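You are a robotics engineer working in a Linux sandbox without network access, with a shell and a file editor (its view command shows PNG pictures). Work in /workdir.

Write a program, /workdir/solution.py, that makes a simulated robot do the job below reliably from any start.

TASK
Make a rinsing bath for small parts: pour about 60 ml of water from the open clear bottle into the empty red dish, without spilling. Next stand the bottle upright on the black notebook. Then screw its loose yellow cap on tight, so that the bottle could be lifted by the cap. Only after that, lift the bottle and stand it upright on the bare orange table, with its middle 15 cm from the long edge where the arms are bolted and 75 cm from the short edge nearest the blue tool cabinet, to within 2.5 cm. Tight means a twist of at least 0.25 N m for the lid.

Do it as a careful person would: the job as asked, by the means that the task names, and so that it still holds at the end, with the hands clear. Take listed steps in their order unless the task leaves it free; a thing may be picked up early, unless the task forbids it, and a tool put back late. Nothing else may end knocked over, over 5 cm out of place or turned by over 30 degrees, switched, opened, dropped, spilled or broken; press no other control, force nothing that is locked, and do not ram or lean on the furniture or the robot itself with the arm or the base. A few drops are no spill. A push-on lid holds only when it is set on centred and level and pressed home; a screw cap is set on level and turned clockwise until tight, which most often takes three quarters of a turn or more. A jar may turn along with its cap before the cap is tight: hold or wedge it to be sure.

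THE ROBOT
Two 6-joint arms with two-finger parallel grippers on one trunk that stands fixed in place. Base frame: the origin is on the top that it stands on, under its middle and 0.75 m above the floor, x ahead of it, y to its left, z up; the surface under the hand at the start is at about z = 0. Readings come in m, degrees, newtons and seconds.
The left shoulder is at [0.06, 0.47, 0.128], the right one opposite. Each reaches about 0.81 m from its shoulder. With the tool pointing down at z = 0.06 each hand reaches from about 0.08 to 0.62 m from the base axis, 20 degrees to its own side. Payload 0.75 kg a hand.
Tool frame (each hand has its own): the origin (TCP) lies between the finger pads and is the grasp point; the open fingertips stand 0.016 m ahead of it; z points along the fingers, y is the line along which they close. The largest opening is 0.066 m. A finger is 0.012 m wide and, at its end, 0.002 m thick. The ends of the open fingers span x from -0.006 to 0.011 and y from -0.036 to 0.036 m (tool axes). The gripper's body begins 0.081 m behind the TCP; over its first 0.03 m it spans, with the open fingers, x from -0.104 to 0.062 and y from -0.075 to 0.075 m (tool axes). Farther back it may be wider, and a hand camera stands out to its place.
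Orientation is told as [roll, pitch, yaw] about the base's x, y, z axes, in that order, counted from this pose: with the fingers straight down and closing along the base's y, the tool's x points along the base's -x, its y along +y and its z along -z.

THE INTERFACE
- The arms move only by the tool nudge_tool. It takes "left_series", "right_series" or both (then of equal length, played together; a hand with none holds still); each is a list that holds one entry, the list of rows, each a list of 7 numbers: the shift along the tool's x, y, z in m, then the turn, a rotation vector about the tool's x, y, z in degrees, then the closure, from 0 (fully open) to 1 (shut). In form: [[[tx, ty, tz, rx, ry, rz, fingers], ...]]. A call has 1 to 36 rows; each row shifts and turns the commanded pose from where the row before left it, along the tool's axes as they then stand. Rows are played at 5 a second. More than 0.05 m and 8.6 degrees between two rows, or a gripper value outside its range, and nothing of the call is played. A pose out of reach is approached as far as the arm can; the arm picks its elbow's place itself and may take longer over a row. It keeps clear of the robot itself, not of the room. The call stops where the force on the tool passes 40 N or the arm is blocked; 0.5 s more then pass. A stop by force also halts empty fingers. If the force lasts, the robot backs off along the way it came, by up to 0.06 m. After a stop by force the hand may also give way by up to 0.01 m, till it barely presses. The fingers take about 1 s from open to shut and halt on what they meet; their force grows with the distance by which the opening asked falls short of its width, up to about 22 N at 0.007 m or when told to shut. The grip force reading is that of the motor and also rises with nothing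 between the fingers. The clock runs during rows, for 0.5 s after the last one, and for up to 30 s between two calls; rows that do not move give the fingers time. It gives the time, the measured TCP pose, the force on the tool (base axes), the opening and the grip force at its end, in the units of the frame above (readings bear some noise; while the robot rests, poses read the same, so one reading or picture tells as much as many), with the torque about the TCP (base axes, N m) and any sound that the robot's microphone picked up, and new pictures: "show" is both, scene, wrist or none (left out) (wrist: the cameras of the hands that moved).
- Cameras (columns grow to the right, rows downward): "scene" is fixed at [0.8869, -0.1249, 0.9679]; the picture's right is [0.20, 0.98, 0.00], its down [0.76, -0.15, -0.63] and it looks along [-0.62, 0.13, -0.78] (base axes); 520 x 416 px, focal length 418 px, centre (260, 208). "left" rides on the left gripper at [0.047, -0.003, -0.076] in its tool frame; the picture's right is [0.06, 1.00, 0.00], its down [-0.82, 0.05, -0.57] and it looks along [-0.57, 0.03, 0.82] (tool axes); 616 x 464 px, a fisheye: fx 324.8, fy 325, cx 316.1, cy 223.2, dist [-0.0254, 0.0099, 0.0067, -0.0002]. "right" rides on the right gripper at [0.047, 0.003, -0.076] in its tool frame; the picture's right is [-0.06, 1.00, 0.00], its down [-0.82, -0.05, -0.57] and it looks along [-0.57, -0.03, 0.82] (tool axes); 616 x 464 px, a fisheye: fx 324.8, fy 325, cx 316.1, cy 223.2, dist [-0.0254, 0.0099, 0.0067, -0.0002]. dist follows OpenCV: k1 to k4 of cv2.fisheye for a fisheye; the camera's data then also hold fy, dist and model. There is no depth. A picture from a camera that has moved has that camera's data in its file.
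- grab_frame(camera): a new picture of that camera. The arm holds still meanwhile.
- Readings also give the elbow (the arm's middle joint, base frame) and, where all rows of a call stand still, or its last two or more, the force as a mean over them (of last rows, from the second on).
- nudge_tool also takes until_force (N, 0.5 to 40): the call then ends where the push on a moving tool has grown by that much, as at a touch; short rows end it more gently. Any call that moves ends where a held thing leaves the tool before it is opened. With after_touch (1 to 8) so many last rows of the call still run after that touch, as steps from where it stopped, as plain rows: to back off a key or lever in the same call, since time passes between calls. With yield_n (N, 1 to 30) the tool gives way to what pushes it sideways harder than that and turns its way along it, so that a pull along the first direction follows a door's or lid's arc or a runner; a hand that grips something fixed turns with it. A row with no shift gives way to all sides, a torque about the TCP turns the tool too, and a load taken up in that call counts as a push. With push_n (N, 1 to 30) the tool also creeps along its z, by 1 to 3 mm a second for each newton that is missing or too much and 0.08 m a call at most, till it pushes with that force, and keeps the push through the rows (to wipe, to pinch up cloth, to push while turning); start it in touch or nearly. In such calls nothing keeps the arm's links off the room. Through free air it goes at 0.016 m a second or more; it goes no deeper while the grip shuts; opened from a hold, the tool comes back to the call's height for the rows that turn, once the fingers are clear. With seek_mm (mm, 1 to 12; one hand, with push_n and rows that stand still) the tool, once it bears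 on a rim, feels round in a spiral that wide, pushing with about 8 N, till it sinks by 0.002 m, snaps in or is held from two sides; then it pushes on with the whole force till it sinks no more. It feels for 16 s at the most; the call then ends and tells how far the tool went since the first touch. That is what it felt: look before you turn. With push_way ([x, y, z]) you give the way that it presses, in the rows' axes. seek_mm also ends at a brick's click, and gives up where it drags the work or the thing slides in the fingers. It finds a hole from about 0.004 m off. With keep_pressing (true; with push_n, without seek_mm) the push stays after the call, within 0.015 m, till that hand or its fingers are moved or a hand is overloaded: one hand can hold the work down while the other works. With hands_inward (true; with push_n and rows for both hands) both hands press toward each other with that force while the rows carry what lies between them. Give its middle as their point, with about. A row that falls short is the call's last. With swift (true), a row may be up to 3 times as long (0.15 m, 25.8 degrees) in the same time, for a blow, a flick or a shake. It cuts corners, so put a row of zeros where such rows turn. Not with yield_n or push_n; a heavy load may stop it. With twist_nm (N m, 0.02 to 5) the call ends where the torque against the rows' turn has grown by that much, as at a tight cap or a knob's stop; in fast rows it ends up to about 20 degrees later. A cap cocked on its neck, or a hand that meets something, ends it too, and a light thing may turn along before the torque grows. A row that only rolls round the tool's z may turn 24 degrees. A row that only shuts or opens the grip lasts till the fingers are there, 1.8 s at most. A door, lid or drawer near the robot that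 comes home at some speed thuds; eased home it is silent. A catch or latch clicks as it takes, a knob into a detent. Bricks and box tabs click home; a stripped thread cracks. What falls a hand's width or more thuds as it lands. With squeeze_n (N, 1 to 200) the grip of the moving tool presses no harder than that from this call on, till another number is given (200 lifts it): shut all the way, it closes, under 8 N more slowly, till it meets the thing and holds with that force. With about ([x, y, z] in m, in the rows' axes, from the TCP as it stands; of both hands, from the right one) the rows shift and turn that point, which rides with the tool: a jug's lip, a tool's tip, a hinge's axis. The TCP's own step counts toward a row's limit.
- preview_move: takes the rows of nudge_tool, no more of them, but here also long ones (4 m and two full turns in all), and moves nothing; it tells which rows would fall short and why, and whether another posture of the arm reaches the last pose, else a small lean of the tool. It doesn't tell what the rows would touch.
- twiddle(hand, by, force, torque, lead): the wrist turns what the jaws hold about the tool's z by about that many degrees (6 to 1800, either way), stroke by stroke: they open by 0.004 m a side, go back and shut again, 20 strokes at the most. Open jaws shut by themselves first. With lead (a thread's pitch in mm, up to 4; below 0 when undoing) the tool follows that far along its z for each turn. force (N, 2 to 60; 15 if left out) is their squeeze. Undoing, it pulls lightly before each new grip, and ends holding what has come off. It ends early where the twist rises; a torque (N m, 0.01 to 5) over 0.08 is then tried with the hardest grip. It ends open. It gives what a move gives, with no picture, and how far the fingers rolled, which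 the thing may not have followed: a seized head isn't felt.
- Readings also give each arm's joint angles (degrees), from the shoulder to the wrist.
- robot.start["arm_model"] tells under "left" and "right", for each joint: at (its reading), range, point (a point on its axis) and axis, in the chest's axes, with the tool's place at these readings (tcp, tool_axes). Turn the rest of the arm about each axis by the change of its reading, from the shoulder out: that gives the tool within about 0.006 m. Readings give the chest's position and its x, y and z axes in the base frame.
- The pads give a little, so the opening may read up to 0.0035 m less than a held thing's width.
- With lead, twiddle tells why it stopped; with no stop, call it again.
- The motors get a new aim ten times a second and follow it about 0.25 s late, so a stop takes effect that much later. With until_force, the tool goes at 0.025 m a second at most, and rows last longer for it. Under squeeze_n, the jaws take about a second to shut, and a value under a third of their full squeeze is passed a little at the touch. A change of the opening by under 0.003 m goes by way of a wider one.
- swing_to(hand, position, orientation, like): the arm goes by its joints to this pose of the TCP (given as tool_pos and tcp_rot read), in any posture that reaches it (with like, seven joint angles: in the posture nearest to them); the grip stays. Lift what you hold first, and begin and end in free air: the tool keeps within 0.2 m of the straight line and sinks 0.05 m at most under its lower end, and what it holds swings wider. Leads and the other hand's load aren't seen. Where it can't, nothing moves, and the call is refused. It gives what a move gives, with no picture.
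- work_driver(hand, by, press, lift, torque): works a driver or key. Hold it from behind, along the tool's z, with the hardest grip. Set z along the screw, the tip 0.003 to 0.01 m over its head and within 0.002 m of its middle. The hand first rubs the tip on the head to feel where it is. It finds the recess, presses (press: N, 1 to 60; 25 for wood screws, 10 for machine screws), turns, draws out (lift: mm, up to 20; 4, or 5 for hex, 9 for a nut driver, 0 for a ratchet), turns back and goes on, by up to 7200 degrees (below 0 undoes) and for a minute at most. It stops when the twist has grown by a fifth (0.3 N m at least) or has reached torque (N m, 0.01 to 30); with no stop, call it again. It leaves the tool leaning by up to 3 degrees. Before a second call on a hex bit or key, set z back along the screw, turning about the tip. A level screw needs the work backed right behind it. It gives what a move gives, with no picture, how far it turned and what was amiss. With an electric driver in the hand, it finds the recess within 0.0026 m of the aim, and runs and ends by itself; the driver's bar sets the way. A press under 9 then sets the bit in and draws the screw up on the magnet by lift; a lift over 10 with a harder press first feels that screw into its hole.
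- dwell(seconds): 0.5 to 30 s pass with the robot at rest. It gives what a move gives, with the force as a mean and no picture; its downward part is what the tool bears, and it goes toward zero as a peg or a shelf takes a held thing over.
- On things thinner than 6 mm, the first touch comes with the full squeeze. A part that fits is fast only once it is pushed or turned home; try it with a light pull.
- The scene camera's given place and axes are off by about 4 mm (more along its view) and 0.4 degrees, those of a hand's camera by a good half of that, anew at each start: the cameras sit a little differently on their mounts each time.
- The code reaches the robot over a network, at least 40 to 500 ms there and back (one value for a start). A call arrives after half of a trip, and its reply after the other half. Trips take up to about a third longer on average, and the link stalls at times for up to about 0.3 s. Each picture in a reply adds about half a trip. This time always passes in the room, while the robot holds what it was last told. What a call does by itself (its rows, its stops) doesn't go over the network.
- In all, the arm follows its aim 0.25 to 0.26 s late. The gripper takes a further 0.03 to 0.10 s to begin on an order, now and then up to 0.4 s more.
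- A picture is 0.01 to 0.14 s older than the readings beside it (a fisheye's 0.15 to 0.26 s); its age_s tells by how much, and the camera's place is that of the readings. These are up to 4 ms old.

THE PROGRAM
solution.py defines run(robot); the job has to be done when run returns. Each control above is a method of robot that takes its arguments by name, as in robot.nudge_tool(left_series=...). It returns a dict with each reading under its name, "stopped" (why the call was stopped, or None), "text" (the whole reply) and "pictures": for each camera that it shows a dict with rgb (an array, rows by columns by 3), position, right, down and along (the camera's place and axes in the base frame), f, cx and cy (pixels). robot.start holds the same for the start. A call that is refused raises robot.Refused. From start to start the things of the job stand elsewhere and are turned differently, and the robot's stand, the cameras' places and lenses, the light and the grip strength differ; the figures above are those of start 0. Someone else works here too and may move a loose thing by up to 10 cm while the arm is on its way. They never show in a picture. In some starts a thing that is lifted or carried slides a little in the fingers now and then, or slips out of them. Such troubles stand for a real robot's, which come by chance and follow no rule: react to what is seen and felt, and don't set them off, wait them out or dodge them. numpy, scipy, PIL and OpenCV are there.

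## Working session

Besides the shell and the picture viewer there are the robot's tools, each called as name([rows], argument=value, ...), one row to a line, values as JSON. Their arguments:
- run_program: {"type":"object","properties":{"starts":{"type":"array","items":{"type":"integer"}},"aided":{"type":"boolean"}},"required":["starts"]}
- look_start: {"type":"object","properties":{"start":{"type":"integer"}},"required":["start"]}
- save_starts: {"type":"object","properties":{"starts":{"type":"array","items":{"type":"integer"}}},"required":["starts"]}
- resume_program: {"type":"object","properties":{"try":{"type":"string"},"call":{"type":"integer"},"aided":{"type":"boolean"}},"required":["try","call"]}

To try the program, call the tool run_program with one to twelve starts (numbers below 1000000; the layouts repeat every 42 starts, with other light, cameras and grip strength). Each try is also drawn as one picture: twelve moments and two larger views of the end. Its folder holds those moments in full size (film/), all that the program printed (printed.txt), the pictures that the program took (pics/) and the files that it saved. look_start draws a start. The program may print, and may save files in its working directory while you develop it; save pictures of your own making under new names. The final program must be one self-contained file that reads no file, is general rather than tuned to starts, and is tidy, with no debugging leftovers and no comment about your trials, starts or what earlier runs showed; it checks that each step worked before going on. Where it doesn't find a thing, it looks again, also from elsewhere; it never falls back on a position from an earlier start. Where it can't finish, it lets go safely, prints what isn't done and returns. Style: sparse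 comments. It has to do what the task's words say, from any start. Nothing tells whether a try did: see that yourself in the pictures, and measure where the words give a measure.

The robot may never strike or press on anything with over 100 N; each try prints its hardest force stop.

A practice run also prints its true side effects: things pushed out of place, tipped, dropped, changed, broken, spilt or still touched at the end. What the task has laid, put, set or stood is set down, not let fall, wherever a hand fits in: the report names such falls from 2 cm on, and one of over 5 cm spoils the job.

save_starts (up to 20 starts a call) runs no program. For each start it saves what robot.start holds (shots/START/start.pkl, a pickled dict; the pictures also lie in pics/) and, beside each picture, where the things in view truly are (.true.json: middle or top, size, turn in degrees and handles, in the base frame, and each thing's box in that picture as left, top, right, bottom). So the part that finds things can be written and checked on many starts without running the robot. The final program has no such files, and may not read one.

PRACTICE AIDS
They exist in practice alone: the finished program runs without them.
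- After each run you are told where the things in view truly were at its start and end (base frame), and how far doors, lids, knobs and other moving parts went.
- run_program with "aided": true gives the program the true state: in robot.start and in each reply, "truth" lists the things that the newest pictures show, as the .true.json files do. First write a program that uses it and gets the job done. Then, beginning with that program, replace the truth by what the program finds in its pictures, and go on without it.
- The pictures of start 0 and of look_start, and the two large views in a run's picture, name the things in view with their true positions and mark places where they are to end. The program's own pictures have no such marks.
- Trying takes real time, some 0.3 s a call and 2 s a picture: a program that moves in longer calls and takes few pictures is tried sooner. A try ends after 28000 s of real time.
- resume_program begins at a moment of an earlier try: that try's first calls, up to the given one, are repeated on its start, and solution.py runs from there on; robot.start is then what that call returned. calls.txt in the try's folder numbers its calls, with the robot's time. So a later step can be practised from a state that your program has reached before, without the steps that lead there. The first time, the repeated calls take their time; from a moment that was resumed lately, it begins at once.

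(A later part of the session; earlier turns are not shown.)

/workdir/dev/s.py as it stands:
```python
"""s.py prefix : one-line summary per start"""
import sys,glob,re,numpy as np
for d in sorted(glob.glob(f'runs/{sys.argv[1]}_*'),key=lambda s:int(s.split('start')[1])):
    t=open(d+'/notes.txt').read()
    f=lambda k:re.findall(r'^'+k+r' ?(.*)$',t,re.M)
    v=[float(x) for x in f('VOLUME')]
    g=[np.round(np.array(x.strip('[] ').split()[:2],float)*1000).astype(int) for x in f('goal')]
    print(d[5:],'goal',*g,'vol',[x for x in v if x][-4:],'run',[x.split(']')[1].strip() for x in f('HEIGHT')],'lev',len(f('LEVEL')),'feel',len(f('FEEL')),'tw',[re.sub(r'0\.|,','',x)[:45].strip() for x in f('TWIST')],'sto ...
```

```bash
cd /workdir; grep -nE "^(==|FEEL|pinpoint|LEVEL|SEE CAP|FAILED|  pic|HEIGHT)" runs/047_start235/notes.txt | awk -F: '$1>560' | cut -c1-200 | awk '/FEEL/{n++; if(n%4!=0) next} {print}' | head -190
```

```text
578:  pic 81 right ('bottle', [0.381, -0.268, 0.125], 22.0, 0) ('lid', [0.03, -0.25, 0.007], -90.0, 0)
586:  pic 82 right ('bottle', [0.381, -0.268, 0.125], 22.0, 0) ('lid', [0.03, -0.25, 0.007], -90.0, 0)
597:  pic 83 right ('bottle', [0.381, -0.268, 0.125], 22.0, 0) ('lid', [0.03, -0.25, 0.007], -90.0, 0)
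606:  pic 84 right ('bottle', [0.381, -0.268, 0.125], 22.0, 0) ('lid', [0.03, -0.25, 0.007], -90.0, 0)
608:SEE CAP [ 1.   0.5 14.9]
610:  pic 85 right ('bottle', [0.381, -0.268, 0.125], 22.0, 0) ('lid', [0.031, -0.256, 0.029], -90.0, 2)
612:SEE CAP [ 0.7  0.5 15.4]
614:== seat cap
617:  pic 86 right ('bottle', [0.381, -0.268, 0.125], 22.0, 0) ('lid', [0.38, -0.267, 0.302], 125.0, 1)
619:SEE CAP [ 0.6  0.6 15.5]
620:  pic 87 right ('bottle', [0.381, -0.268, 0.125], 22.0, 0) ('lid', [0.38, -0.267, 0.302], 125.0, 1)
627:  pic 88 right ('bottle', [0.381, -0.268, 0.125], 22.0, 0) ('lid', [0.38, -0.264, 0.273], 125.0, 1)
630:  pic 89 right ('bottle', [0.381, -0.268, 0.125], 22.0, 0) ('lid', [0.379, -0.266, 0.273], -114.0, 1)
633:  pic 90 right ('bottle', [0.381, -0.268, 0.125], 22.0, 0) ('lid', [0.381, -0.265, 0.273], 6.0, 1)
635:pinpoint [ 0.3892 -0.2717  0.2201 -0.      0.0002] [0.0003]
636:== on neck
637:  pic 91 right ('bottle', [0.381, -0.268, 0.125], 22.0, 0) ('lid', [0.381, -0.265, 0.273], 6.0, 1)
639:SEE CAP [ 0.7  0.8 15.5]
649:  pic 92 right ('bottle', [0.381, -0.268, 0.125], 22.0, 0) ('lid', [0.382, -0.266, 0.246], 5.0, 1)
659:FEEL 0 [-0.7  0.1 17.1] 1.7
667:FEEL 0 [-0.7 -0.2 13.1] 1.7
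675:FEEL 0 [ 0.4 -0.3 12.9] 5.9
683:FEEL 4 [ 0.1 -0.5 13. ] 5.9
691:FEEL 8 [-0.1 -0.4 13. ] 5.9
699:FEEL 12 [ 0.3 -0.7 12.9] 5.8
707:FEEL 16 [ 0.3  0.4 13. ] 5.9
715:FEEL 20 [-1.5 -0.4 12.8] 5.7
723:FEEL 24 [ 1.4 -0.8 12.7] 5.6
731:FEEL 28 [-1.5  0.2 12.5] 5.4
734:  pic 93 right ('bottle', [0.381, -0.268, 0.125], 22.0, 0) ('lid', [0.379, -0.268, 0.299], 9.0, 1)
736:SEE CAP [ 0.6  0.8 15.5]
737:  pic 94 right ('bottle', [0.381, -0.268, 0.125], 22.0, 0) ('lid', [0.379, -0.268, 0.3], 9.0, 1)
744:  pic 95 right ('bottle', [0.381, -0.268, 0.125], 22.0, 0) ('lid', [0.381, -0.267, 0.272], 125.0, 0)
748:  pic 96 right ('bottle', [0.381, -0.268, 0.125], 22.0, 0) ('lid', [0.381, -0.269, 0.271], -115.0, 1)
751:  pic 97 right ('bottle', [0.381, -0.268, 0.125], 22.0, 0) ('lid', [0.383, -0.267, 0.271], 6.0, 0)
753:pinpoint [ 0.3894 -0.2718  0.2201  0.     -0.0003] [0.0001]
754:== on neck
755:  pic 98 right ('bottle', [0.381, -0.268, 0.125], 22.0, 0) ('lid', [0.383, -0.267, 0.271], 6.0, 0)
757:SEE CAP [ 0.8  0.5 15.4]
758:LEVEL
781:  pic 99 right ('bottle', [0.381, -0.267, 0.125], 22.0, 0) ('lid', [0.384, -0.272, 0.238], 5.0, 1)
784:  pic 100 right ('bottle', [0.381, -0.267, 0.125], 22.0, 0) ('lid', [0.385, -0.267, 0.27], 5.0, 0)
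786:SEE CAP [ 0.8  0.5 15.3]
794:  pic 101 right ('bottle', [0.381, -0.267, 0.125], 22.0, 0) ('lid', [0.382, -0.266, 0.245], 5.0, 0)
803:FEEL 0 [-0.6 -0.6 15.9] 0.5
811:FEEL 0 [ 0.8 -0.3 13.1] 1.7
819:FEEL 0 [ 0.2 -0.3 12.9] 5.8
827:FEEL 4 [-0.5 -0.1 12.8] 5.7
835:FEEL 8 [-0.3  0.  12.9] 5.7
843:FEEL 12 [ 0.4 -1.3 13.1] 6.0
851:FEEL 16 [-0.9  1.9 13.2] 6.1
859:FEEL 20 [-1.4 -0.8 13.1] 6.0
867:FEEL 24 [ 0.7 -0.4 12.6] 5.5
875:FEEL 28 [-0.2  0.  12.4] 5.2
878:  pic 102 right ('bottle', [0.381, -0.268, 0.125], 22.0, 0) ('lid', [0.378, -0.268, 0.302], 9.0, 1)
880:SEE CAP [ 0.5  0.5 15.4]
881:  pic 103 right ('bottle', [0.381, -0.268, 0.125], 22.0, 0) ('lid', [0.378, -0.268, 0.302], 9.0, 1)
888:  pic 104 right ('bottle', [0.381, -0.268, 0.125], 22.0, 0) ('lid', [0.38, -0.266, 0.273], 125.0, 1)
892:  pic 105 right ('bottle', [0.381, -0.268, 0.125], 22.0, 0) ('lid', [0.383, -0.267, 0.273], -115.0, 0)
895:  pic 106 right ('bottle', [0.381, -0.268, 0.125], 22.0, 0) ('lid', [0.386, -0.266, 0.271], 5.0, 0)
897:pinpoint [ 0.3896 -0.2716  0.2205 -0.      0.0002] [0.0003]
898:== on neck
899:  pic 107 right ('bottle', [0.381, -0.268, 0.125], 22.0, 0) ('lid', [0.386, -0.266, 0.271], 5.0, 0)
901:SEE CAP [ 0.8  0.7 15.3]
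902:LEVEL
928:  pic 108 right ('bottle', [0.381, -0.267, 0.125], 22.0, 0) ('lid', [0.383, -0.272, 0.238], 5.0, 0)
931:  pic 109 right ('bottle', [0.381, -0.267, 0.125], 22.0, 0) ('lid', [0.386, -0.265, 0.271], 5.0, 0)
933:SEE CAP [ 0.8  0.7 15.2]
941:  pic 110 right ('bottle', [0.381, -0.267, 0.125], 22.0, 0) ('lid', [0.383, -0.266, 0.245], 6.0, 0)
950:FEEL 0 [-0.4 -0.9 17.1] 1.7
958:FEEL 0 [-0.5 -0.7 12.4] 1.0
966:FEEL 0 [-0.3  0.2 12.9] 5.8
974:FEEL 4 [-0.9 -0.5 12.7] 5.6
982:FEEL 8 [ 0.1 -0.7 12.9] 5.8
990:FEEL 12 [ 0.2 -0.8 12.9] 5.8
998:FEEL 16 [ 1.1  2.  13. ] 5.9
1006:FEEL 20 [-2.1 -0.2 12.7] 5.6
1014:FEEL 24 [ 2.1 -0.8 13. ] 5.9
1022:FEEL 28 [-1.8  1.1 13.3] 6.2
1025:  pic 111 right ('bottle', [0.381, -0.268, 0.125], 22.0, 0) ('lid', [0.379, -0.268, 0.303], 10.0, 1)
1027:SEE CAP [ 0.5  0.7 15.4]
1028:  pic 112 right ('bottle', [0.381, -0.268, 0.125], 22.0, 0) ('lid', [0.379, -0.268, 0.303], 10.0, 1)
1035:  pic 113 right ('bottle', [0.381, -0.268, 0.125], 22.0, 0) ('lid', [0.38, -0.266, 0.273], 125.0, 1)
1039:  pic 114 right ('bottle', [0.381, -0.268, 0.125], 22.0, 0) ('lid', [0.383, -0.268, 0.272], -114.0, 1)
1042:  pic 115 right ('bottle', [0.381, -0.268, 0.125], 22.0, 0) ('lid', [0.385, -0.266, 0.27], 6.0, 1)
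1044:pinpoint [ 0.3897 -0.2721  0.22   -0.      0.0001] [0.0004]
1045:== on neck
1046:  pic 116 right ('bottle', [0.381, -0.268, 0.125], 22.0, 0) ('lid', [0.385, -0.266, 0.27], 6.0, 1)
1048:SEE CAP [ 0.7  0.8 15.3]
1049:LEVEL
1073:  pic 117 right ('bottle', [0.382, -0.267, 0.125], 22.0, 0) ('lid', [0.385, -0.272, 0.238], 5.0, 0)
1076:  pic 118 right ('bottle', [0.381, -0.267, 0.125], 22.0, 0) ('lid', [0.386, -0.267, 0.27], 5.0, 1)
1078:SEE CAP [ 0.7  0.8 15.3]
1092:  pic 119 right ('bottle', [0.381, -0.267, 0.125], 22.0, 0) ('lid', [0.383, -0.266, 0.245], 6.0, 0)
1113:FEEL 0 [-0.   0.2 19. ] 3.7
1121:FEEL 0 [-0.7 -0.  14.4] 3.0
1129:FEEL 0 [ 0.4 -0.1 13.1] 5.9
1137:FEEL 4 [-0.  0. 13.] 5.8
1145:FEEL 8 [-0.2 -0.6 13.1] 5.9
1153:FEEL 12 [ 0.5 -1.3 13.1] 5.9
1161:FEEL 16 [ 0.7  1.3 13.5] 6.4
1169:FEEL 20 [-1.7  0.2 13.3] 6.2
1177:FEEL 24 [ 1.9 -0.9 13.1] 6.0
1185:FEEL 28 [-2.4  0.5 13.3] 6.2
1188:  pic 120 right ('bottle', [0.381, -0.268, 0.125], 22.0, 0) ('lid', [0.38, -0.269, 0.302], 10.0, 1)
1190:SEE CAP [ 0.5  0.8 15.3]
1191:FAILED the cap does not go on
1192:  pic 121 right ('bottle', [0.381, -0.268, 0.125], 22.0, 0) ('lid', [0.38, -0.269, 0.302], 10.0, 1)
1193:== recover
1223:== locate notebook
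1225:  pic 122 right ('bottle', [0.381, -0.268, 0.125], 22.0, 0) ('lid', [0.036, -0.249, 0.007], -90.0, 0)
1228:== locate bottle
1230:  pic 123 right ('bottle', [0.381, -0.268, 0.125], 22.0, 0) ('lid', [0.036, -0.249, 0.007], -90.0, 0)
1235:== locate cap
1237:  pic 124 right ('bottle', [0.381, -0.268, 0.125], 22.0, 0) ('lid', [0.036, -0.249, 0.007], -90.0, 0)
1240:== take cap
1243:  pic 125 right ('bottle', [0.381, -0.268, 0.125], 22.0, 0) ('lid', [0.036, -0.249, 0.007], -90.0, 0)
1249:  pic 126 right ('bottle', [0.381, -0.268, 0.125], 22.0, 0) ('lid', [0.036, -0.249, 0.007], -90.0, 0)
1252:  pic 127 right ('bottle', [0.381, -0.268, 0.125], 22.0, 0) ('lid', [0.036, -0.249, 0.007], -90.0, 0)
1255:  pic 128 right ('bottle', [0.381, -0.268, 0.125], 22.0, 0) ('lid', [0.036, -0.249, 0.007], -90.0, 0)
1257:pinpoint [ 0.0458 -0.2523 -0.0021 -0.0001 -0.0003] [0.0001]
1265:  pic 129 right ('bottle', [0.381, -0.268, 0.125], 22.0, 0) ('lid', [0.036, -0.249, 0.007], -90.0, 0)
1290:  pic 130 right ('bottle', [0.381, -0.268, 0.125], 22.0, 0) ('lid', [0.036, -0.249, 0.007], -90.0, 0)
1294:  pic 131 right ('bottle', [0.381, -0.268, 0.125], 22.0, 0) ('lid', [0.036, -0.249, 0.007], -90.0, 0)
1298:  pic 132 right ('bottle', [0.381, -0.268, 0.125], 22.0, 0) ('lid', [0.036, -0.249, 0.007], -90.0, 0)
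1307:  pic 133 right ('bottle', [0.381, -0.268, 0.125], 22.0, 0) ('lid', [0.036, -0.249, 0.007], -90.0, 0)
1309:SEE CAP [-1.3  0.5 14.4]
1311:  pic 134 right ('bottle', [0.381, -0.268, 0.125], 22.0, 0) ('lid', [0.036, -0.256, 0.028], -90.0, 2)
1313:SEE CAP [-1.8  0.4 15.1]
1315:== seat cap
1318:  pic 135 right ('bottle', [0.381, -0.268, 0.125], 22.0, 0) ('lid', [0.381, -0.267, 0.302], 126.0, 1)
1320:SEE CAP [-1.7  0.6 14.9]
1321:  pic 136 right ('bottle', [0.381, -0.268, 0.125], 22.0, 0) ('lid', [0.381, -0.267, 0.302], 126.0, 1)
1327:  pic 137 right ('bottle', [0.381, -0.268, 0.125], 22.0, 0) ('lid', [0.383, -0.267, 0.271], 126.0, 1)
1331:  pic 138 right ('bottle', [0.381, -0.268, 0.125], 22.0, 0) ('lid', [0.381, -0.266, 0.27], -113.0, 1)
1334:  pic 139 right ('bottle', [0.381, -0.268, 0.125], 22.0, 0) ('lid', [0.379, -0.267, 0.273], 6.0, 0)
1336:pinpoint [ 0.3894 -0.2719  0.2208 -0.      0.    ] [0.0003]
1337:== on neck
1338:  pic 140 right ('bottle', [0.381, -0.268, 0.125], 22.0, 0) ('lid', [0.38, -0.267, 0.273], 7.0, 0)
1340:SEE CAP [-1.9  0.5 15.3]
1351:  pic 141 right ('bottle', [0.381, -0.268, 0.125], 22.0, 0) ('lid', [0.383, -0.266, 0.243], 6.0, 1)
1366:FEEL 0 [ 0.8  1.2 16. ] 0.6
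1374:FEEL 0 [-0.1 -0.8 12. ] 0.5
1382:FEEL 0 [ 0.7 -0.1 12. ] 4.8
1390:FEEL 3 [-0.1  0.3 12. ] 5.9
1398:FEEL 7 [-0.7  0.1 11.9] 5.8
1406:FEEL 11 [-0.2 -1.1 12. ] 5.9
1414:FEEL 15 [ 1.2  0.8 12.2] 6.2
1422:FEEL 19 [-2.3 -0.8 11.7] 5.6
1430:FEEL 23 [ 2.1 -0.8 11.7] 5.6
1438:FEEL 27 [-0.9  1.5 11.4] 5.3
1441:  pic 142 right ('bottle', [0.381, -0.268, 0.125], 21.0, 0) ('lid', [0.38, -0.267, 0.301], 10.0, 0)
1443:SEE CAP [-1.9  0.5 15.2]
1444:  pic 143 right ('bottle', [0.381, -0.268, 0.125], 21.0, 0) ('lid', [0.38, -0.267, 0.301], 10.0, 0)
1450:  pic 144 right ('bottle', [0.381, -0.268, 0.125], 21.0, 0) ('lid', [0.382, -0.268, 0.27], 126.0, 1)
1454:  pic 145 right ('bottle', [0.381, -0.268, 0.125], 21.0, 0) ('lid', [0.382, -0.266, 0.271], -114.0, 0)
1457:  pic 146 right ('bottle', [0.381, -0.268, 0.125], 21.0, 0) ('lid', [0.381, -0.268, 0.272], 6.0, 1)
1459:pinpoint [ 0.389  -0.2722  0.2203  0.      0.    ] [0.0003]
1460:== on neck
1461:  pic 147 right ('bottle', [0.381, -0.268, 0.125], 21.0, 0) ('lid', [0.381, -0.268, 0.272], 6.0, 1)
1463:SEE CAP [-1.8  0.5 15.2]
1464:LEVEL
1489:  pic 148 right ('bottle', [0.38, -0.268, 0.125], 21.0, 0) ('lid', [0.382, -0.271, 0.238], 6.0, 0)
1492:  pic 149 right ('bottle', [0.381, -0.268, 0.125], 21.0, 0) ('lid', [0.382, -0.265, 0.271], 7.0, 0)
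1494:SEE CAP [-1.8  0.5 15.1]
1502:  pic 150 right ('bottle', [0.381, -0.268, 0.125], 21.0, 0) ('lid', [0.382, -0.267, 0.246], 6.0, 1)
1516:FEEL 0 [ 0.9  0.7 18. ] 2.6
1524:FEEL 0 [-0.6  0.2 15.6] 4.3
1532:FEEL 0 [ 0.3  0.2 12.9] 5.8
1540:FEEL 4 [ 0.6 -0.2 12.6] 5.5
1548:FEEL 8 [-0.4 -0.5 12.6] 5.5
1556:FEEL 12 [-0.7 -0.9 12.7] 5.6
1564:FEEL 16 [ 0.6  0.7 12.9] 5.8
1572:FEEL 20 [-1.2 -0.9 13.3] 6.2
1580:FEEL 24 [ 1.1 -0.1 13.5] 6.4
1588:FEEL 28 [-0.3  0.8 13.4] 6.4
1591:  pic 151 right ('bottle', [0.381, -0.268, 0.125], 21.0, 0) ('lid', [0.379, -0.269, 0.304], 10.0, 1)
1593:SEE CAP [-1.9  0.6 15.1]
1594:  pic 152 right ('bottle', [0.381, -0.268, 0.125], 21.0, 0) ('lid', [0.379, -0.269, 0.305], 10.0, 1)
1600:  pic 153 right ('bottle', [0.381, -0.268, 0.125], 21.0, 0) ('lid', [0.381, -0.269, 0.274], 126.0, 1)
1605:  pic 154 right ('bottle', [0.381, -0.268, 0.125], 21.0, 0) ('lid', [0.382, -0.266, 0.272], -113.0, 1)
1608:  pic 155 right ('bottle', [0.381, -0.268, 0.125], 21.0, 0) ('lid', [0.381, -0.267, 0.271], 7.0, 1)
1610:pinpoint [ 0.3889 -0.2723  0.2205 -0.      0.0001] [0.0002]
1611:== on neck
1612:  pic 156 right ('bottle', [0.381, -0.268, 0.125], 21.0, 0) ('lid', [0.381, -0.267, 0.271], 7.0, 1)
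1614:SEE CAP [-1.8  0.6 15.1]
1615:LEVEL
1638:  pic 157 right ('bottle', [0.381, -0.268, 0.125], 21.0, 0) ('lid', [0.383, -0.273, 0.238], 6.0, 1)
1641:  pic 158 right ('bottle', [0.381, -0.268, 0.125], 21.0, 0) ('lid', [0.384, -0.267, 0.269], 6.0, 1)
1643:SEE CAP [-1.8  0.6 15. ]
```

```bash
cd /workdir; python dev/s.py 045; python dev/s.py 046;  python dev/s.py 047; python dev/s.py 043; python dev/s.py 042
```

```text
045_start211 goal [   4 -204] vol [39.6, 57.0] run ['2.6 0.1'] lev 0 feel 13 tw ['-18 [27 29 35 29]', '20 [37 35 34 34]'] stops 0
045_start212 goal [  51 -202] vol [40.3, 50.5, 53.4, 61.8] run ['3.2 0.17'] lev 0 feel 14 tw ['-18 [24 38 31 37]'] stops 0
045_start213 goal [  53 -253] vol [18.1, 36.7, 61.3] run ['4.2 0.16'] lev 1 feel 12 tw ['-18 [35 36 39 35]'] stops 0
045_start214 goal [  45 -248] vol [20.9, 54.8, 62.1] run ['2.1 0.17'] lev 0 feel 15 tw ['-18 [33 36 32 36]'] stops 0
045_start215 goal [  53 -251] vol [24.4, 53.1, 60.0] run ['2.2 0.02'] lev 0 feel 11 tw ['-18 [31 36 29 28]'] stops 0
045_start216 goal [  47 -251] vol [26.4, 49.5, 53.5, 58.1] run [] lev 0 feel 0 tw [] stops 0
045_start217 goal [  63 -253] vol [39.8, 55.7, 53.4, 62.4] run ['3.5 0.01'] lev 1 feel 12 tw ['-18 [41 38 4 35]'] stops 0
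045_start218 goal [  48 -255] vol [20.3, 26.3, 61.8] run ['2.1 0.07'] lev 1 feel 59 tw ['-18 [3 35 32 36]'] stops 0
045_start219 goal [  52 -253] vol [41.4, 45.2, 61.8] run ['4.0 0.17'] lev 0 feel 14 tw ['-18 [27 35 39 33]'] stops 0
045_start220 goal [  60 -259] vol [42.9, 55.0, 55.1, 58.5] run ['3.2 0.04'] lev 0 feel 13 tw ['-18 [32 32 34 36]'] stops 0
045_start221 goal [  59 -254] vol [18.7, 45.4, 57.4] run ['2.5 0.07'] lev 0 feel 16 tw ['-18 [39 37 38 33] stopped in row 2 (right han'] stops 3
045_start222 goal [  39 -254] vol [35.9, 42.7, 52.5, 60.3] run ['4.4 0.15'] lev 0 feel 15 tw ['-18 [43 36 36 41]'] stops 0
046_start216 goal [  48 -251] vol [19.0, 27.4, 54.3, 61.7] run ['2.0 0.22'] lev 1 feel 12 tw ['-18 [39 35 33 36]'] stops 0
046_start223 goal [  36 -256] vol [34.2, 47.4, 53.2, 59.7] run ['2.6 0.04'] lev 0 feel 9 tw ['-18 [34 31 35 37]'] stops 0
046_start224 goal [   4 -199] vol [38.8, 43.6, 57.7] run ['3.9 0.14'] lev 0 feel 18 tw ['-18 [4 37 41 36]'] stops 0
046_start225 goal [  42 -252] vol [34.7, 46.3, 53.1, 56.2] run ['2.8 0.07'] lev 1 feel 13 tw ['-18 [29 4 32 4]'] stops 0
046_start226 goal [  40 -251] vol [30.7, 47.6, 50.7, 59.9] run ['4.1 0.12'] lev 0 feel 14 tw ['-18 []', '20 [34 35 26 32]'] stops 2
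046_start227 goal [  49 -255] vol [28.3, 52.8, 54.8, 64.7] run ['2.7 0.13'] lev 1 feel 11 tw ['-18 [34 27 29 35]', '20 [3 35 29 28]'] stops 0
046_start228 goal [  -6 -200] vol [16.3, 41.1, 51.8, 58.7] run ['2.8 0.2'] lev 1 feel 19 tw ['-18 [34 35 31 33]'] stops 0
046_start229 goal [  48 -200] vol [24.5, 43.0, 56.2] run ['3.6 0.17'] lev 0 feel 15 tw ['-18 [31 39 37 42]'] stops 0
046_start230 goal [   1 -203] vol [30.0, 47.6, 57.1] run ['3.6 0.19'] lev 1 feel 10 tw ['-18 [29 33 35 3]'] stops 0
046_start231 goal [  50 -252] vol [28.1, 50.2, 54.8, 60.1] run ['2.9 0.05'] lev 0 feel 9 tw ['-18 [36 32 35 36]'] stops 0
046_start232 goal [   8 -203] vol [16.6, 34.7, 62.1] run ['4.9 0.08'] lev 1 feel 14 tw ['-18 [34 33 32 33]'] stops 0
046_start233 goal [  -9 -200] vol [50.9, 53.3, 55.2, 62.6] run ['3.8 0.19'] lev 0 feel 13 tw ['-18 [36 31 28 4]'] stops 0
047_start234 goal [  43 -250] vol [27.0, 49.0, 57.7] run ['3.0 0.18'] lev 0 feel 14 tw ['-18 [38 36 4 4]'] stops 0
047_start235 goal [   9 -200] vol [30.1, 50.6, 56.4] run ['4.6 0.13'] lev 5 feel 262 tw ['-18 [36 4 28 34]'] stops 0
047_start236 goal [  53 -252] vol [17.8, 38.5, 56.3] run ['2.3 0.19'] lev 1 feel 55 tw ['-18 [36 32 35 35]'] stops 0
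047_start237 goal [  48 -255] vol [19.5, 47.4, 55.4, 58.1] run ['4.1 0.03'] lev 1 feel 63 tw ['-18 [29 33 35 35]'] stops 2
043_start1 goal [   4 -203] vol [47.4, 55.2, 54.9, 57.3] run ['2.8 0.21'] lev 1 feel 13 tw ['-18 [33 32 34 36]'] stops 0
043_start2 goal [  49 -204] vol [18.7, 44.3, 56.2] run ['2.6 0.24'] lev 0 feel 13 tw ['-18 [26 31 31 33]', '20 [27 37 4 39]'] stops 0
043_start4 goal [  47 -248] vol [23.7, 55.4, 56.5] run ['4.0 0.19'] lev 0 feel 13 tw ['-18 [39 26 39 33]'] stops 0
043_start5 goal [  53 -251] vol [19.5, 43.7, 55.7, 58.6] run ['2.0 0.06'] lev 0 feel 19 tw ['-18 [35 32 3 32]'] stops 0
043_start7 goal [  62 -253] vol [37.9, 45.1, 60.8] run ['3.0 0.14'] lev 0 feel 6 tw ['-18 [31 33 33 37]'] stops 0
043_start16 goal [  37 -255] vol [22.6, 48.2, 55.5, 58.4] run ['3.6 0.17'] lev 0 feel 18 tw ['-18 [37 36 31 4]'] stops 0
043_start28 goal [  -8 -202] vol [46.8, 55.0, 55.4, 64.5] run ['3.8 0.07'] lev 0 feel 15 tw ['-18 [44 39 45 39]'] stops 0
043_start33 goal [  48 -251] vol [36.7, 42.8, 54.0, 64.7] run ['3.0 0.06'] lev 0 feel 9 tw ['-18 [34 3 37 36]'] stops 0
043_start37 goal [  39 -251] vol [33.4, 52.1, 54.4, 58.8] run ['4.1 0.12'] lev 0 feel 13 tw ['-18 [35 32 31 31]'] stops 0
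043_start131 goal [  54 -251] vol [19.7, 42.4, 60.1] run ['3.3 0.16'] lev 0 feel 11 tw ['-18 [35]', '20 [4 24]'] stops 4
042_start101 goal [  52 -253] vol [38.2, 47.7, 52.4, 63.0] run ['2.4 0.18'] lev 0 feel 18 tw ['-18 [3 22 34 35]'] stops 0
042_start104 goal [   0 -200] vol [24.0, 56.2] run ['2.4 0.17'] lev 0 feel 31 tw ['-18 [33 34 33 33]'] stops 0
042_start107 goal [  -8 -199] vol [24.8, 54.1, 64.1] run ['3.4 0.08'] lev 1 feel 13 tw ['-18 [31 37 37 33]'] stops 0
042_start110 goal [  55 -250] vol [22.1, 50.1, 59.5] run ['4.1 0.12'] lev 0 feel 12 tw ['-18 [3 35 37 34]'] stops 0
042_start113 goal [  48 -253] vol [33.8, 48.5, 55.1, 58.4] run ['4.3 0.16'] lev 0 feel 13 tw ['-18 [39 33 39 35]'] stops 0
042_start116 goal [ -14 -202] vol [30.8, 43.4, 59.6] run ['1.9 0.22'] lev 2 feel 55 tw ['-18 [38 36 42 31]'] stops 0
042_start119 goal [  58 -254] vol [33.0, 50.8, 50.1, 63.5] run ['4.8 0.15'] lev 0 feel 16 tw ['-18 [29 32 32 36]'] stops 0
042_start122 goal [  43 -250] vol [17.5, 23.6, 49.2, 59.3] run ['4.4 0.13'] lev 0 feel 11 tw ['-18 [37 37 4 41]'] stops 0
042_start125 goal [  -8 -201] vol [15.6, 38.9, 47.5, 58.8] run ['3.6 0.18'] lev 0 feel 12 tw ['-18 [37 34 35 4]'] stops 0
042_start128 goal [  52 -202] vol [51.9, 52.8, 53.4, 65.0] run ['2.1 0.21'] lev 0 feel 31 tw ['-18 [27 35 31 38]'] stops 0
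042_start131 goal [  53 -251] vol [40.0, 50.2, 53.1, 59.3] run [] lev 0 feel 0 tw [] stops 0
042_start134 goal [  49 -255] vol [30.3, 50.1, 53.3, 60.2] run ['3.6 0.11'] lev 0 feel 18 tw ['-18 [3 3 38 29]'] stops 0
```

```bash
cd /workdir; cat src/c_view.py src/d_find.py src/e_calib.py
```

```text
# ---------------------------------------------------------------- pictures

OPEN_FINGERS = np.array([[(0, 232), (218, 140), (228, 200), (160, 464), (0, 464)],
                         [(616, 222), (400, 134), (394, 196), (462, 464), (616, 464)]])
HALF_SHUT_FINGERS = np.array([[(0, 255), (255, 148), (264, 195), (235, 464), (0, 464)],
                              [(616, 245), (365, 143), (358, 192), (388, 464), (616, 464)]])


class View:
    """A hand camera's picture, with the camera's place c and axes R."""

    def __init__(self, picture, c, R, width=OPEN):
        self.img = picture['rgb'].astype(np.float32)
        self.c, self.R = c, R
        self.f = np.array([picture['f'], picture['fy']])
        self.middle = np.array([picture['cx'], picture['cy']])
        self.dist = np.r_[picture['dist'][::-1], 1.0]
        self.clear = np.zeros(self.img.shape[:2], np.float32)
        self.clear[3:-3, 3:-3] = 1
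        cv2.fillPoly(self.clear, np.int32(HALF_SHUT_FINGERS + (OPEN_FINGERS - HALF_SHUT_FINGERS) * (2 * width / OPEN - 1)), 0)

    def hide(self, points):
        """Leave out what lies behind a convex thing."""
        cv2.fillConvexPoly(self.clear, cv2.convexHull(np.int32(self.project(points))), 0)
        return self

    def project(self, points):
        X = (points - self.c) @ self.R
        r = np.hypot(X[..., 0], X[..., 1]) + 1e-12
        t = np.arctan2(r, X[..., 2])
        return X[..., :2] * (t * np.polyval(self.dist, np.minimum(t * t, 2)) / r)[..., None] * self.f + self.middle

    def scale(self, point):
        """Pixels per metre at a point."""
        return self.f[0] / norm(point - self.c)

    def red(self):
        r, g, b = cv2.split(self.img + 6)
        return np.minimum(r - g, r - 2 * g + b) / (r + g + b)

    def yellow(self):
        r, g, b = cv2.split(self.img + 8)
        return np.clip((np.minimum(g, 1.1 * r) * 2 - r - b) / (r + g + b), -0.05, 1)

    def gold(self):
        r, g, b = cv2.split(self.img)
        return np.minimum(r, 1.3 * g) - b

    def grey(self):
        r, _, b = cv2.split(blur(self.img, 1) + 5)
        return -np.abs(np.log(b / r) + 0.05)


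def sample(img, uv):
    points = np.float32(uv).reshape(-1, 2)
    padded = np.vstack([points, np.zeros((-len(points) % 1000, 2), np.float32)]).reshape(-1, 1000, 2)
    values = cv2.remap(img, padded, None, cv2.INTER_LINEAR, borderMode=cv2.BORDER_REPLICATE)
    return values.reshape(-1, *img.shape[2:])[:len(points)].reshape(uv.shape[:-1] + img.shape[2:])


def blur(img, sigma):
    return cv2.GaussianBlur(img, (0, 0), sigma)


def silhouette(view, centre, points, n=72):
    """Points along the outline of a convex thing, as offsets from its centre."""
    rays = centre + points - view.c
    axes = np.linalg.svd((centre - view.c)[None])[2]
    plane = rays @ axes[1:].T / (rays @ axes[0])[:, None]
    hull = cv2.convexHull(np.float32(plane * 1000), returnPoints=False)[:, 0]
    hull = np.r_[hull, hull[0]]
    length = np.r_[0, np.cumsum(norm(np.diff(plane[hull], axis=0)))]
    at = (np.arange(n) + 0.5) / n * length[-1]
    return np.stack([np.interp(at, length, points[hull, k]) for k in range(3)], 1)


def outward(uv):
    normal = (np.roll(uv, -1, 0) - np.roll(uv, 1, 0))[:, ::-1] * [1, -1]
    normal /= norm(normal)[:, None] + 1e-9
    return normal * np.sign(((uv - uv.mean(0)) * normal).sum())


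def summit(t, score):
    """Place and height of each row's highest peak."""
    i = np.clip(np.argmax(score, 1), 1, len(t) - 2)
    a, b, c = (score[np.arange(len(score)), i + k] for k in (-1, 0, 1))
    shift = np.clip(0.5 * (a - c) / np.minimum(a - 2 * b + c, -1e-9), -1, 1)
    return t[i] + (t[1] - t[0]) * shift, b * ((b >= a) & (b >= c))


def trace(view, feature, uv, reach, ridge):
    """Where a feature falls off (or peaks) across a closed curve of the picture."""
    normal = outward(uv)
    t = np.arange(-reach, reach + 0.1, 0.5)
    lines = uv[:, None] + t[:, None] * normal[:, None]
    along = (normal[:, ::-1] * [1, -1])[:, None]
    profile = sum(sample(feature, lines + k * along) for k in (-1, 0, 1)) / 3
    score = gaussian_filter1d(profile, 1.6, axis=1, order=0 if ridge else 1, mode='nearest')
    shift, strength = summit(t, score if ridge else -2 * score)
    return uv + shift[:, None] * normal, normal, strength, sample(view.clear, lines).min(1) > 0.5


def placed(pose, points):
    return pose[:3] + points @ turn(pose[3:]).T


def fit_curve(view, feature, curve, pose, free, reach, least, ridge=False, use=None):
    """Refine the free parts of a pose (indices, or directions) so that a curve lies on the picture's edges.

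    Gives the pose, the share of the curve in sight, and the share of that which fits."""
    free = np.eye(6)[list(free)] if np.ndim(free) == 1 else np.c_[free, 0 * free]
    for reach in (reach, (reach + 3) / 2, 3.5, 3):
        points = curve(pose) if callable(curve) else curve
        found, normal, strength, seen = trace(view, feature, view.project(placed(pose, points)), reach, ridge)
        if use is not None:
            seen &= use(placed(pose, points))
        good = seen & (strength > least)
        if good.sum() < 12:
            return pose, seen.mean(), 0.0

        def miss(trial):
            return ((view.project(placed(trial, points)) - found) * normal).sum(1)[good]

        pose = pose + robust_fit(lambda x: miss(pose + x @ free), np.zeros(len(free)), reach / 5) @ free
    return pose, seen.mean(), (np.abs(miss(pose)) < 1.2).sum() / seen.sum()


def search(view, feature, centres, inside, outside=None):
    """The centre at which a feature is highest on some points, against others round them. The middle ones are favoured."""
    def mean(points):
        uv = view.project(centres[:, None] + points)
        clear = sample(view.clear, uv)
        return (sample(feature, uv) * clear).sum(1) / (clear.sum(1) + 1e-6), clear.mean(1)

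    score, clear = mean(inside)
    if outside is not None:
        around, clear_around = mean(outside)
        score, clear = score - around, np.minimum(clear, clear_around + 0.1)
    score = np.where(clear > 0.55, score * np.minimum(clear + 0.2, 1), -1)
    best = np.argmax(score * (1 - norm(centres - centres.mean(0))))
    return centres[best], score[best]


# ---------------------------------------------------------------- finding things

DISH_RADIUS, DISH_TOP = 0.064, 0.041
CAP_HEIGHT = 0.013
RING_RADIUS, BAR_LENGTH, RING_HEIGHT, BOTTLE_HEIGHT = 0.015, 0.0312, 0.2035, 0.213
LABEL_MIDDLE, LABEL_HALF, SHOULDER_HEIGHT = 0.09, 0.03, 0.135
BOOK_HALF, BOOK_TOP, BOOK_THICK = np.array([0.0525, 0.074]), 0.019, 0.011
CAP = np.vstack([circle(r, z) for r, z in ((0.0157, 0), (0.0157, 0.0113), (0.0152, 0.0125), (0.014, 0.013))])


def fit_dish(view, *poses, reach=12):
    """The dish's rim, refined from the best of some guesses."""
    redness = view.img[..., 0] - view.img[..., 1]
    pose, seen, fits = max((fit_curve(view, redness, circle(DISH_RADIUS), pose, range(5), reach, 3) for pose in poses),
                           key=lambda fit: fit[2])
    note('    dish', pose, round(seen, 2), round(fits, 2))  #D
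    return pose if seen > 0.55 and fits > 0.7 else None


def find_dish(view, near, half, rise=0.0):
    """Pose of the dish's rim."""
    centres = grid(near, [half, half, rise], 0.006)
    inside = np.vstack([circle(0.055, n=16), circle(0.03, n=6)])
    centre, score = search(view, blur(np.clip(view.red(), 0, 0.3), 2), centres, inside, circle(0.078, 0.004, 16))
    note('    dish search', centre, round(score, 2))  #D
    if score < 0.1:
        return None
    redness = blur(view.img[..., 0] - view.img[..., 1], 1.5)
    inside, outside = circle(DISH_RADIUS - 0.003, n=24), circle(DISH_RADIUS + 0.004, n=24)
    guesses = [search(view, redness, grid(view.c + (centre - view.c) * far, [0.03, 0.03, 0], 0.003), inside, outside)[0]
               for far in (1.0, 1.05, 1.1, 1.15, 0.95)]
    return fit_dish(view, *(np.r_[guess, 0, 0, 0] for guess in guesses), reach=8)


def water_in(view, rim):
    """Millilitres in the dish, from where the water's edge stands on its far wall."""
    angles = np.radians(bearing(rim[:3] - view.c) + np.linspace(-50, 50, 101))[:, None]
    z = np.arange(-0.0308, -0.008, 0.0002)
    radius = 0.0625 + 0.26 * z
    wall = np.stack([radius * np.cos(angles), radius * np.sin(angles), z + 0 * angles], -1)
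    rise = gaussian_filter1d(np.median(sample(view.red(), view.project(placed(rim, wall))), 0), 4, order=1)
    level, strength = summit(z, rise[None])
    note('    water', np.round(level * 1000, 2), np.round(strength * 1000, 2))  #D
    return (level[0] + 0.0311) * 1e4 if strength[0] > 0.0037 else 0.0


def cap_outline(view):
    return lambda pose: silhouette(view, pose[:3], CAP)


def fit_cap(view, centre, free=range(3), reach=8):
    # Off the table, the ceiling hides the inner edge between the cap's top and its paler wall.
    yellow = np.minimum(view.yellow(), 0.1 if centre[2] > RING_HEIGHT else 1)
    pose, seen, fits = fit_curve(view, yellow, cap_outline(view), np.r_[centre, 0, 0, 0], free, reach, 0.006)
    note('    cap', pose[:3], round(seen, 2), round(fits, 2))  #D
    return pose[:3] if seen > 0.45 and fits > 0.6 else None


def fit_cap_top(view, centre, free, least):
    """The cap on the bottle, by the upper part of its outline."""
    pose, seen, fits = fit_curve(view, view.yellow(), cap_outline(view), np.r_[centre, 0, 0, 0], free, 10, 0.006,
                                 use=lambda points: points[:, 2] > points[:, 2].min() + 0.006)
    note('    cap top', pose[:3], round(seen, 2), round(fits, 2))  #D
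    return pose[:3] if seen > 0.2 and fits > least else None


def find_cap(view, near, half, free=(0, 1)):
    """Middle of the cap's underside, on the table or on the bottle."""
    inside = np.vstack([circle(0.012, 0.011, 10), circle(0.005, 0.011, 3)])
    yellow, (r, g, b) = view.yellow(), cv2.split(view.img)
    table = np.median(np.r_[0.04, yellow[(r > 1.15 * g) & (g > 1.3 * b) & (r < 1.6 * g) & (view.clear > 0)]])
    centre, score = search(view, blur(np.clip(yellow - table, 0, 0.075), 1), grid(near, [half, half, 0], 0.003), inside,
                           circle(0.026, 0.011, 12))
    note('    cap search', centre, round(score, 2))  #D
    if score < 0.03:
        return None
    if near[2] < 0.1:
        return fit_cap(view, centre, free)
    found = fit_cap_top(view, centre, range(3), 0.8)
    if found is None or abs(found[2] - near[2]) > 0.028:
        return None
    return view.c + (found - view.c) * (near[2] - view.c[2]) / (found[2] - view.c[2])


def find_cap_side(view, near):
    """Middle of the cap's underside from about its own height. Its distance stays as given where that fits better."""
    middle, axes, gold = UP * CAP_HEIGHT / 2, Rz(bearing(near - view.c)).T, view.gold()
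    outline = silhouette(view, near, CAP, 24) - middle

    def fit(depth, free):
        centres = near + grid([0, 0, 0], [depth, 0.024, 0.014], 0.002) @ axes
        # The ring right under the cap is as yellow, so the lower edge does not count.
        centre, score = search(view, gold, centres, middle + 0.85 * outline, middle + 1.2 * outline[outline[:, 2] > -0.005])
        pose, _, fits = fit_curve(view, gold, cap_outline(view), np.r_[centre, 0, 0, 0], free, 0.003 * view.scale(near), 3,
                                  use=lambda points: points[:, 2] > points[:, 2].min() + 0.002)
        return pose[:3], fits * (score > 30)

    found, fits = max(fit(0.012, axes), fit(0, axes[1:]), key=lambda result: result[1])
    note('    cap side fit', (found - near) @ Rz(bearing(near - view.c)), round(fits, 2))  #D
    return found if fits > 0.55 and norm(found - near) < 0.03 else None


def ring_band(view, centre):
    """How much yellower each pixel is than its surroundings, for bands as thin as the ring."""
    size = 2 * int(0.004 * view.scale(centre) + 1.5) + 1
    return cv2.morphologyEx(blur(view.yellow(), max(0.8, size / 12)), cv2.MORPH_TOPHAT,
                            cv2.getStructuringElement(cv2.MORPH_ELLIPSE, (size, size)))


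def near_side(view, centre, points):
    """Which points of the ring are not behind the neck."""
    return (points - centre) @ (view.c - centre) > -0.3 * RING_RADIUS * norm(view.c - centre)


def fit_ring(view, centre, free=range(3), reach=8):
    pose, seen, fits = fit_curve(view, ring_band(view, centre), circle(RING_RADIUS), np.r_[centre, 0, 0, 0], free,
                                 reach, 0.025, True, lambda points: near_side(view, centre, points))
    note('    ring', pose[:3], round(seen, 2), round(fits, 2))  #D
    return pose[:3] if seen > 0.2 and fits > 0.6 else None


def find_ring(view, near, half, rise=0.0, free=(0, 1)):
    """Middle of the yellow ring on the bottle's neck."""
    gold = view.gold()
    # Where the label's green meets the table's orange, a band looks yellow too, but dull.
    band = np.minimum(ring_band(view, near), 0.1) * (gold > 0.5 * np.percentile(gold[view.clear > 0], 90))
    centre, score = search(view, band, grid(near, [half, half, rise], 0.002), circle(RING_RADIUS, n=20),
                           circle(RING_RADIUS + 0.006, n=12))
    note('    ring search', centre, round(score, 3))  #D
    return fit_ring(view, centre, free, 5) if score > 0.025 else None


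def find_ring_side(view, near):
    """Middle of the ring from about its own height, where it shows as a bar."""
    side, step = way(bearing(near - view.c) + 90), 0.00025
    across, up = np.arange(-0.04, 0.04, step), np.arange(-0.018, 0.018, step)
    gold = sample(view.gold(), view.project(near + across[:, None] * side + up[:, None, None] * UP))
    bar = cv2.morphologyEx(blur(gold, 2), cv2.MORPH_TOPHAT, np.ones((41, 1)))
    row, column = np.unravel_index(np.argmax(cv2.blur(bar, (110, 9))), bar.shape)
    slope = gaussian_filter1d(bar[max(row - 6, 0):row + 7].mean(0), 3, order=1)
    ends, strength = summit(across, np.array([slope * (across < across[column] - 0.008),
                                              -slope * (across > across[column] + 0.008)]))
    found = view.c + (near + ends.mean() * side + up[row] * UP - view.c) * BAR_LENGTH / (ends[1] - ends[0])
    note('    bar', found, (found - near) @ Rz(bearing(near - view.c)) * 1000, strength.round(1))  #D
    return found if strength.min() > 2 and norm(found - near) < 0.025 else None


class Label:
    """Follows the print on a held bottle's label, to tell how the bottle sits in the fingers.

    A hold is the grip's height on the bottle, how far the bottle's axis is ahead of it, and the tool's pitch to it."""
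    HEIGHTS, ANGLES = np.arange(-0.085, 0.065, 0.0005), np.radians(np.arange(118, 243, 2))

    def __init__(self, view, p, R, hold):
        rows = np.flatnonzero(np.abs(self.HEIGHTS + hold[0] - LABEL_MIDDLE) < LABEL_HALF)
        self.print = self.unroll(view, p, R, *hold[1:])[rows, 6:-6]
        self.foot = hold[0] + self.HEIGHTS[rows[0]]

    def unroll(self, view, p, R, depth, pitch):
        x, y, z = np.broadcast_arrays(0.031 * np.cos(self.ANGLES) + depth, 0.031 * np.sin(self.ANGLES), self.HEIGHTS[:, None])
        uv = view.project(p + np.stack([x, y, z], -1) @ tool_axes(0, pitch) @ R.T)
        strip = np.log(sample(view.img, uv)[..., 0] + 10)
        return np.float32(np.tanh((blur(strip, 1.2) - blur(strip, 4)) / 0.15) * (uv[..., 1] > 2))

    def hold(self, view, p, R):
        def match(depth, pitch):
            likeness = cv2.matchTemplate(self.unroll(view, p, R, depth, pitch), self.print, cv2.TM_CCORR).max(1)
            # On a plain part of the label, depth and pitch look alike; the smaller depth is then the likelier.
            score = likeness.max() / (self.print ** 2).sum() - 10 * abs(depth)
            return score, self.foot - self.HEIGHTS[np.argmax(likeness)], depth, pitch

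        best = 0, 0, 0.0, 35.0
        for depth_step, pitch_step, n in ((0.003, 5.0, 7), (0.001, 1.0, 5)):
            best = max(match(best[2] + i * depth_step, best[3] + j * pitch_step)
                       for i in range(-4, 5) for j in range(-n, n + 1))
        note('    hold', round(best[0], 2), 'height', round(best[1] * 1000, 1), 'depth', round(best[2] * 1000, 1), 'pitch', best[3])  #D
        return best[1:] if best[0] > 0.36 else None


def rectangle(half, z=0.0, n=6):
    corners = np.array([(1, 1), (-1, 1), (-1, -1), (1, -1), (1, 1)]) * half
    at = np.arange(4 * n) / n
    return np.stack([np.interp(at, range(5), corners[:, 0]), np.interp(at, range(5), corners[:, 1]), 0 * at + z], 1)


def fit_book(view, pose, free=(0, 1, 5)):
    box = np.vstack([rectangle(BOOK_HALF, z, 1) for z in (0, -BOOK_THICK)])

    def outline(pose):
        R = turn(pose[3:])
        return silhouette(view, pose[:3], box @ R.T) @ R

    pose, seen, fits = fit_curve(view, view.grey(), outline, pose, free, 12, 0.03)
    note('    book', pose, round(seen, 2), round(fits, 2))  #D
    return pose if seen > 0.5 and fits > 0.4 else None


def find_book(view, near, half, turns=range(0, 180, 12), free=(0, 1, 5)):
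    """Pose of the notebook's cover. In a narrow search, a fainter match will do."""
    grey = blur(np.clip(view.grey(), -0.5, -0.2), 2)
    inside = np.vstack([rectangle(BOOK_HALF - 0.01, n=4), rectangle(BOOK_HALF / 2, n=1)])
    outside, centres = rectangle(BOOK_HALF + 0.018, n=4), grid(near, [half, half, 0], 0.008)
    (centre, score), yaw = max(((search(view, grey, centres, inside @ Rz(a).T, outside @ Rz(a).T), a) for a in turns),
                               key=lambda found: found[0][1])
    note('    book search', centre, yaw, round(score, 2))  #D
    return fit_book(view, np.r_[centre, 0, 0, yaw], free) if score > (0.2 if half > 0.05 else 0.1) else None


def find_table_edge(view, near, facing):
    """A point on the edge that faces a bearing, and its normal. The top is yellower than the floor."""
    r, g, b = cv2.split(blur(view.img, 1) + 4)
    orange = cv2.erode(np.float32((r > 1.1 * g) & (g > 1.25 * b) & (g > 0.5 * np.median(g)) & (view.clear > 0)),
                       np.ones((9, 9)))
    across, along, lines = np.arange(-0.13, 0.13, 0.001), np.arange(-0.12, 0.12, 0.003), []
    for a in facing + np.arange(-6, 6.1, 0.5):
        uv = view.project(near + along[:, None, None] * way(a + 90) + across[:, None] * way(a))
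        fall = -gaussian_filter1d(sample(np.log(g / r), uv), 2.5, axis=1, order=1, mode='nearest')
        score = (np.clip(fall, -0.02, 0.02) * sample(orange, uv)).mean(0)
        lines.append((score.max(), near + way(a) * across[np.argmax(score)], way(a)))
    score, point, normal = max(lines, key=lambda line: line[0])
    note('    edge', round(score, 4), point, round(bearing(normal), 1))  #D
    return (point, normal) if score > 0.003 else None

# ---------------------------------------------------------------- survey

# Each thing's finder, with the middle and half width of the part of the table that is searched for it.
THINGS = {
    'dish': (find_dish, np.array([0.27, -0.35, DISH_TOP]), 0.24),
    'cap': (find_cap, np.array([0.12, -0.28, 0.0]), 0.2),
    'notebook': (find_book, np.array([0.4, -0.32, BOOK_TOP]), 0.22),
    'bottle': (find_ring, np.array([0.08, -0.18, RING_HEIGHT]), 0.2),
}
JOINT_DOUBT = np.array([0.7, 0.7, 4, 4, 4])


def calibrate(arm, shots):
    """Find the joint offsets and camera mount with which all pictures agree. Gives the things' places."""
    places = {}
    for _ in range(2):
        sightings = []
        for picture, q in shots:
            view = View(picture, *arm.camera(q))
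            for name, (find, middle, half) in THINGS.items():
                found = find(view, places[name], 0.12) if name in places else find(view, middle, half)
                if found is not None:
                    sightings.append((name, q, found[:3], (found[:3] - view.c) @ view.R))
        names = sorted({s[0] for s in sightings})
        if len(sightings) < 5:
            raise Failed('too little of the table is to be seen')

        def misfit(x):
            arm.offset, arm.lift = np.r_[0, x[:5] * JOINT_DOUBT], x[5] * 0.003
            arm.mount = (arm.read_mount[0] + x[6:9] * 0.0015, arm.read_mount[1] @ turn(x[9:12] * 0.2))
            places.update({name: np.r_[xy / 100, THINGS[name][1][2]] for name, xy in zip(names, x[12:].reshape(-1, 2))})
            errors = []
            for name, q, _, measured in sightings:
                c, R = arm.camera(q)
                expected = (places[name] - c) @ R
                error = (expected / norm(expected) - measured / norm(measured)) / 0.004
                error = np.r_[error, (name == 'dish') * (norm(expected) / norm(measured) - 1) / 0.006]
                errors.append(error / (1 + error @ error / 9) ** 0.4)
            return np.concatenate([x[:12]] + errors)

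        guess = [np.median([s[2][:2] for s in sightings if s[0] == name], 0) * 100 for name in names]
        r = misfit(least_squares(misfit, np.concatenate([np.zeros(12)] + guess), max_nfev=40).x)  #D
        #R misfit(least_squares(misfit, np.concatenate([np.zeros(12)] + guess), max_nfev=40).x)
        note('calib', arm.offset.round(2), round(arm.lift, 4), r[6:12].round(1), [(s[0][0], round(float(e), 1)) for s, e in zip(sightings, norm(r[12:].reshape(-1, 4)))], places)  #D
    arm.read(arm.reply)
    arm.goal = arm.sent - arm.trim + arm.offset
    return places
```

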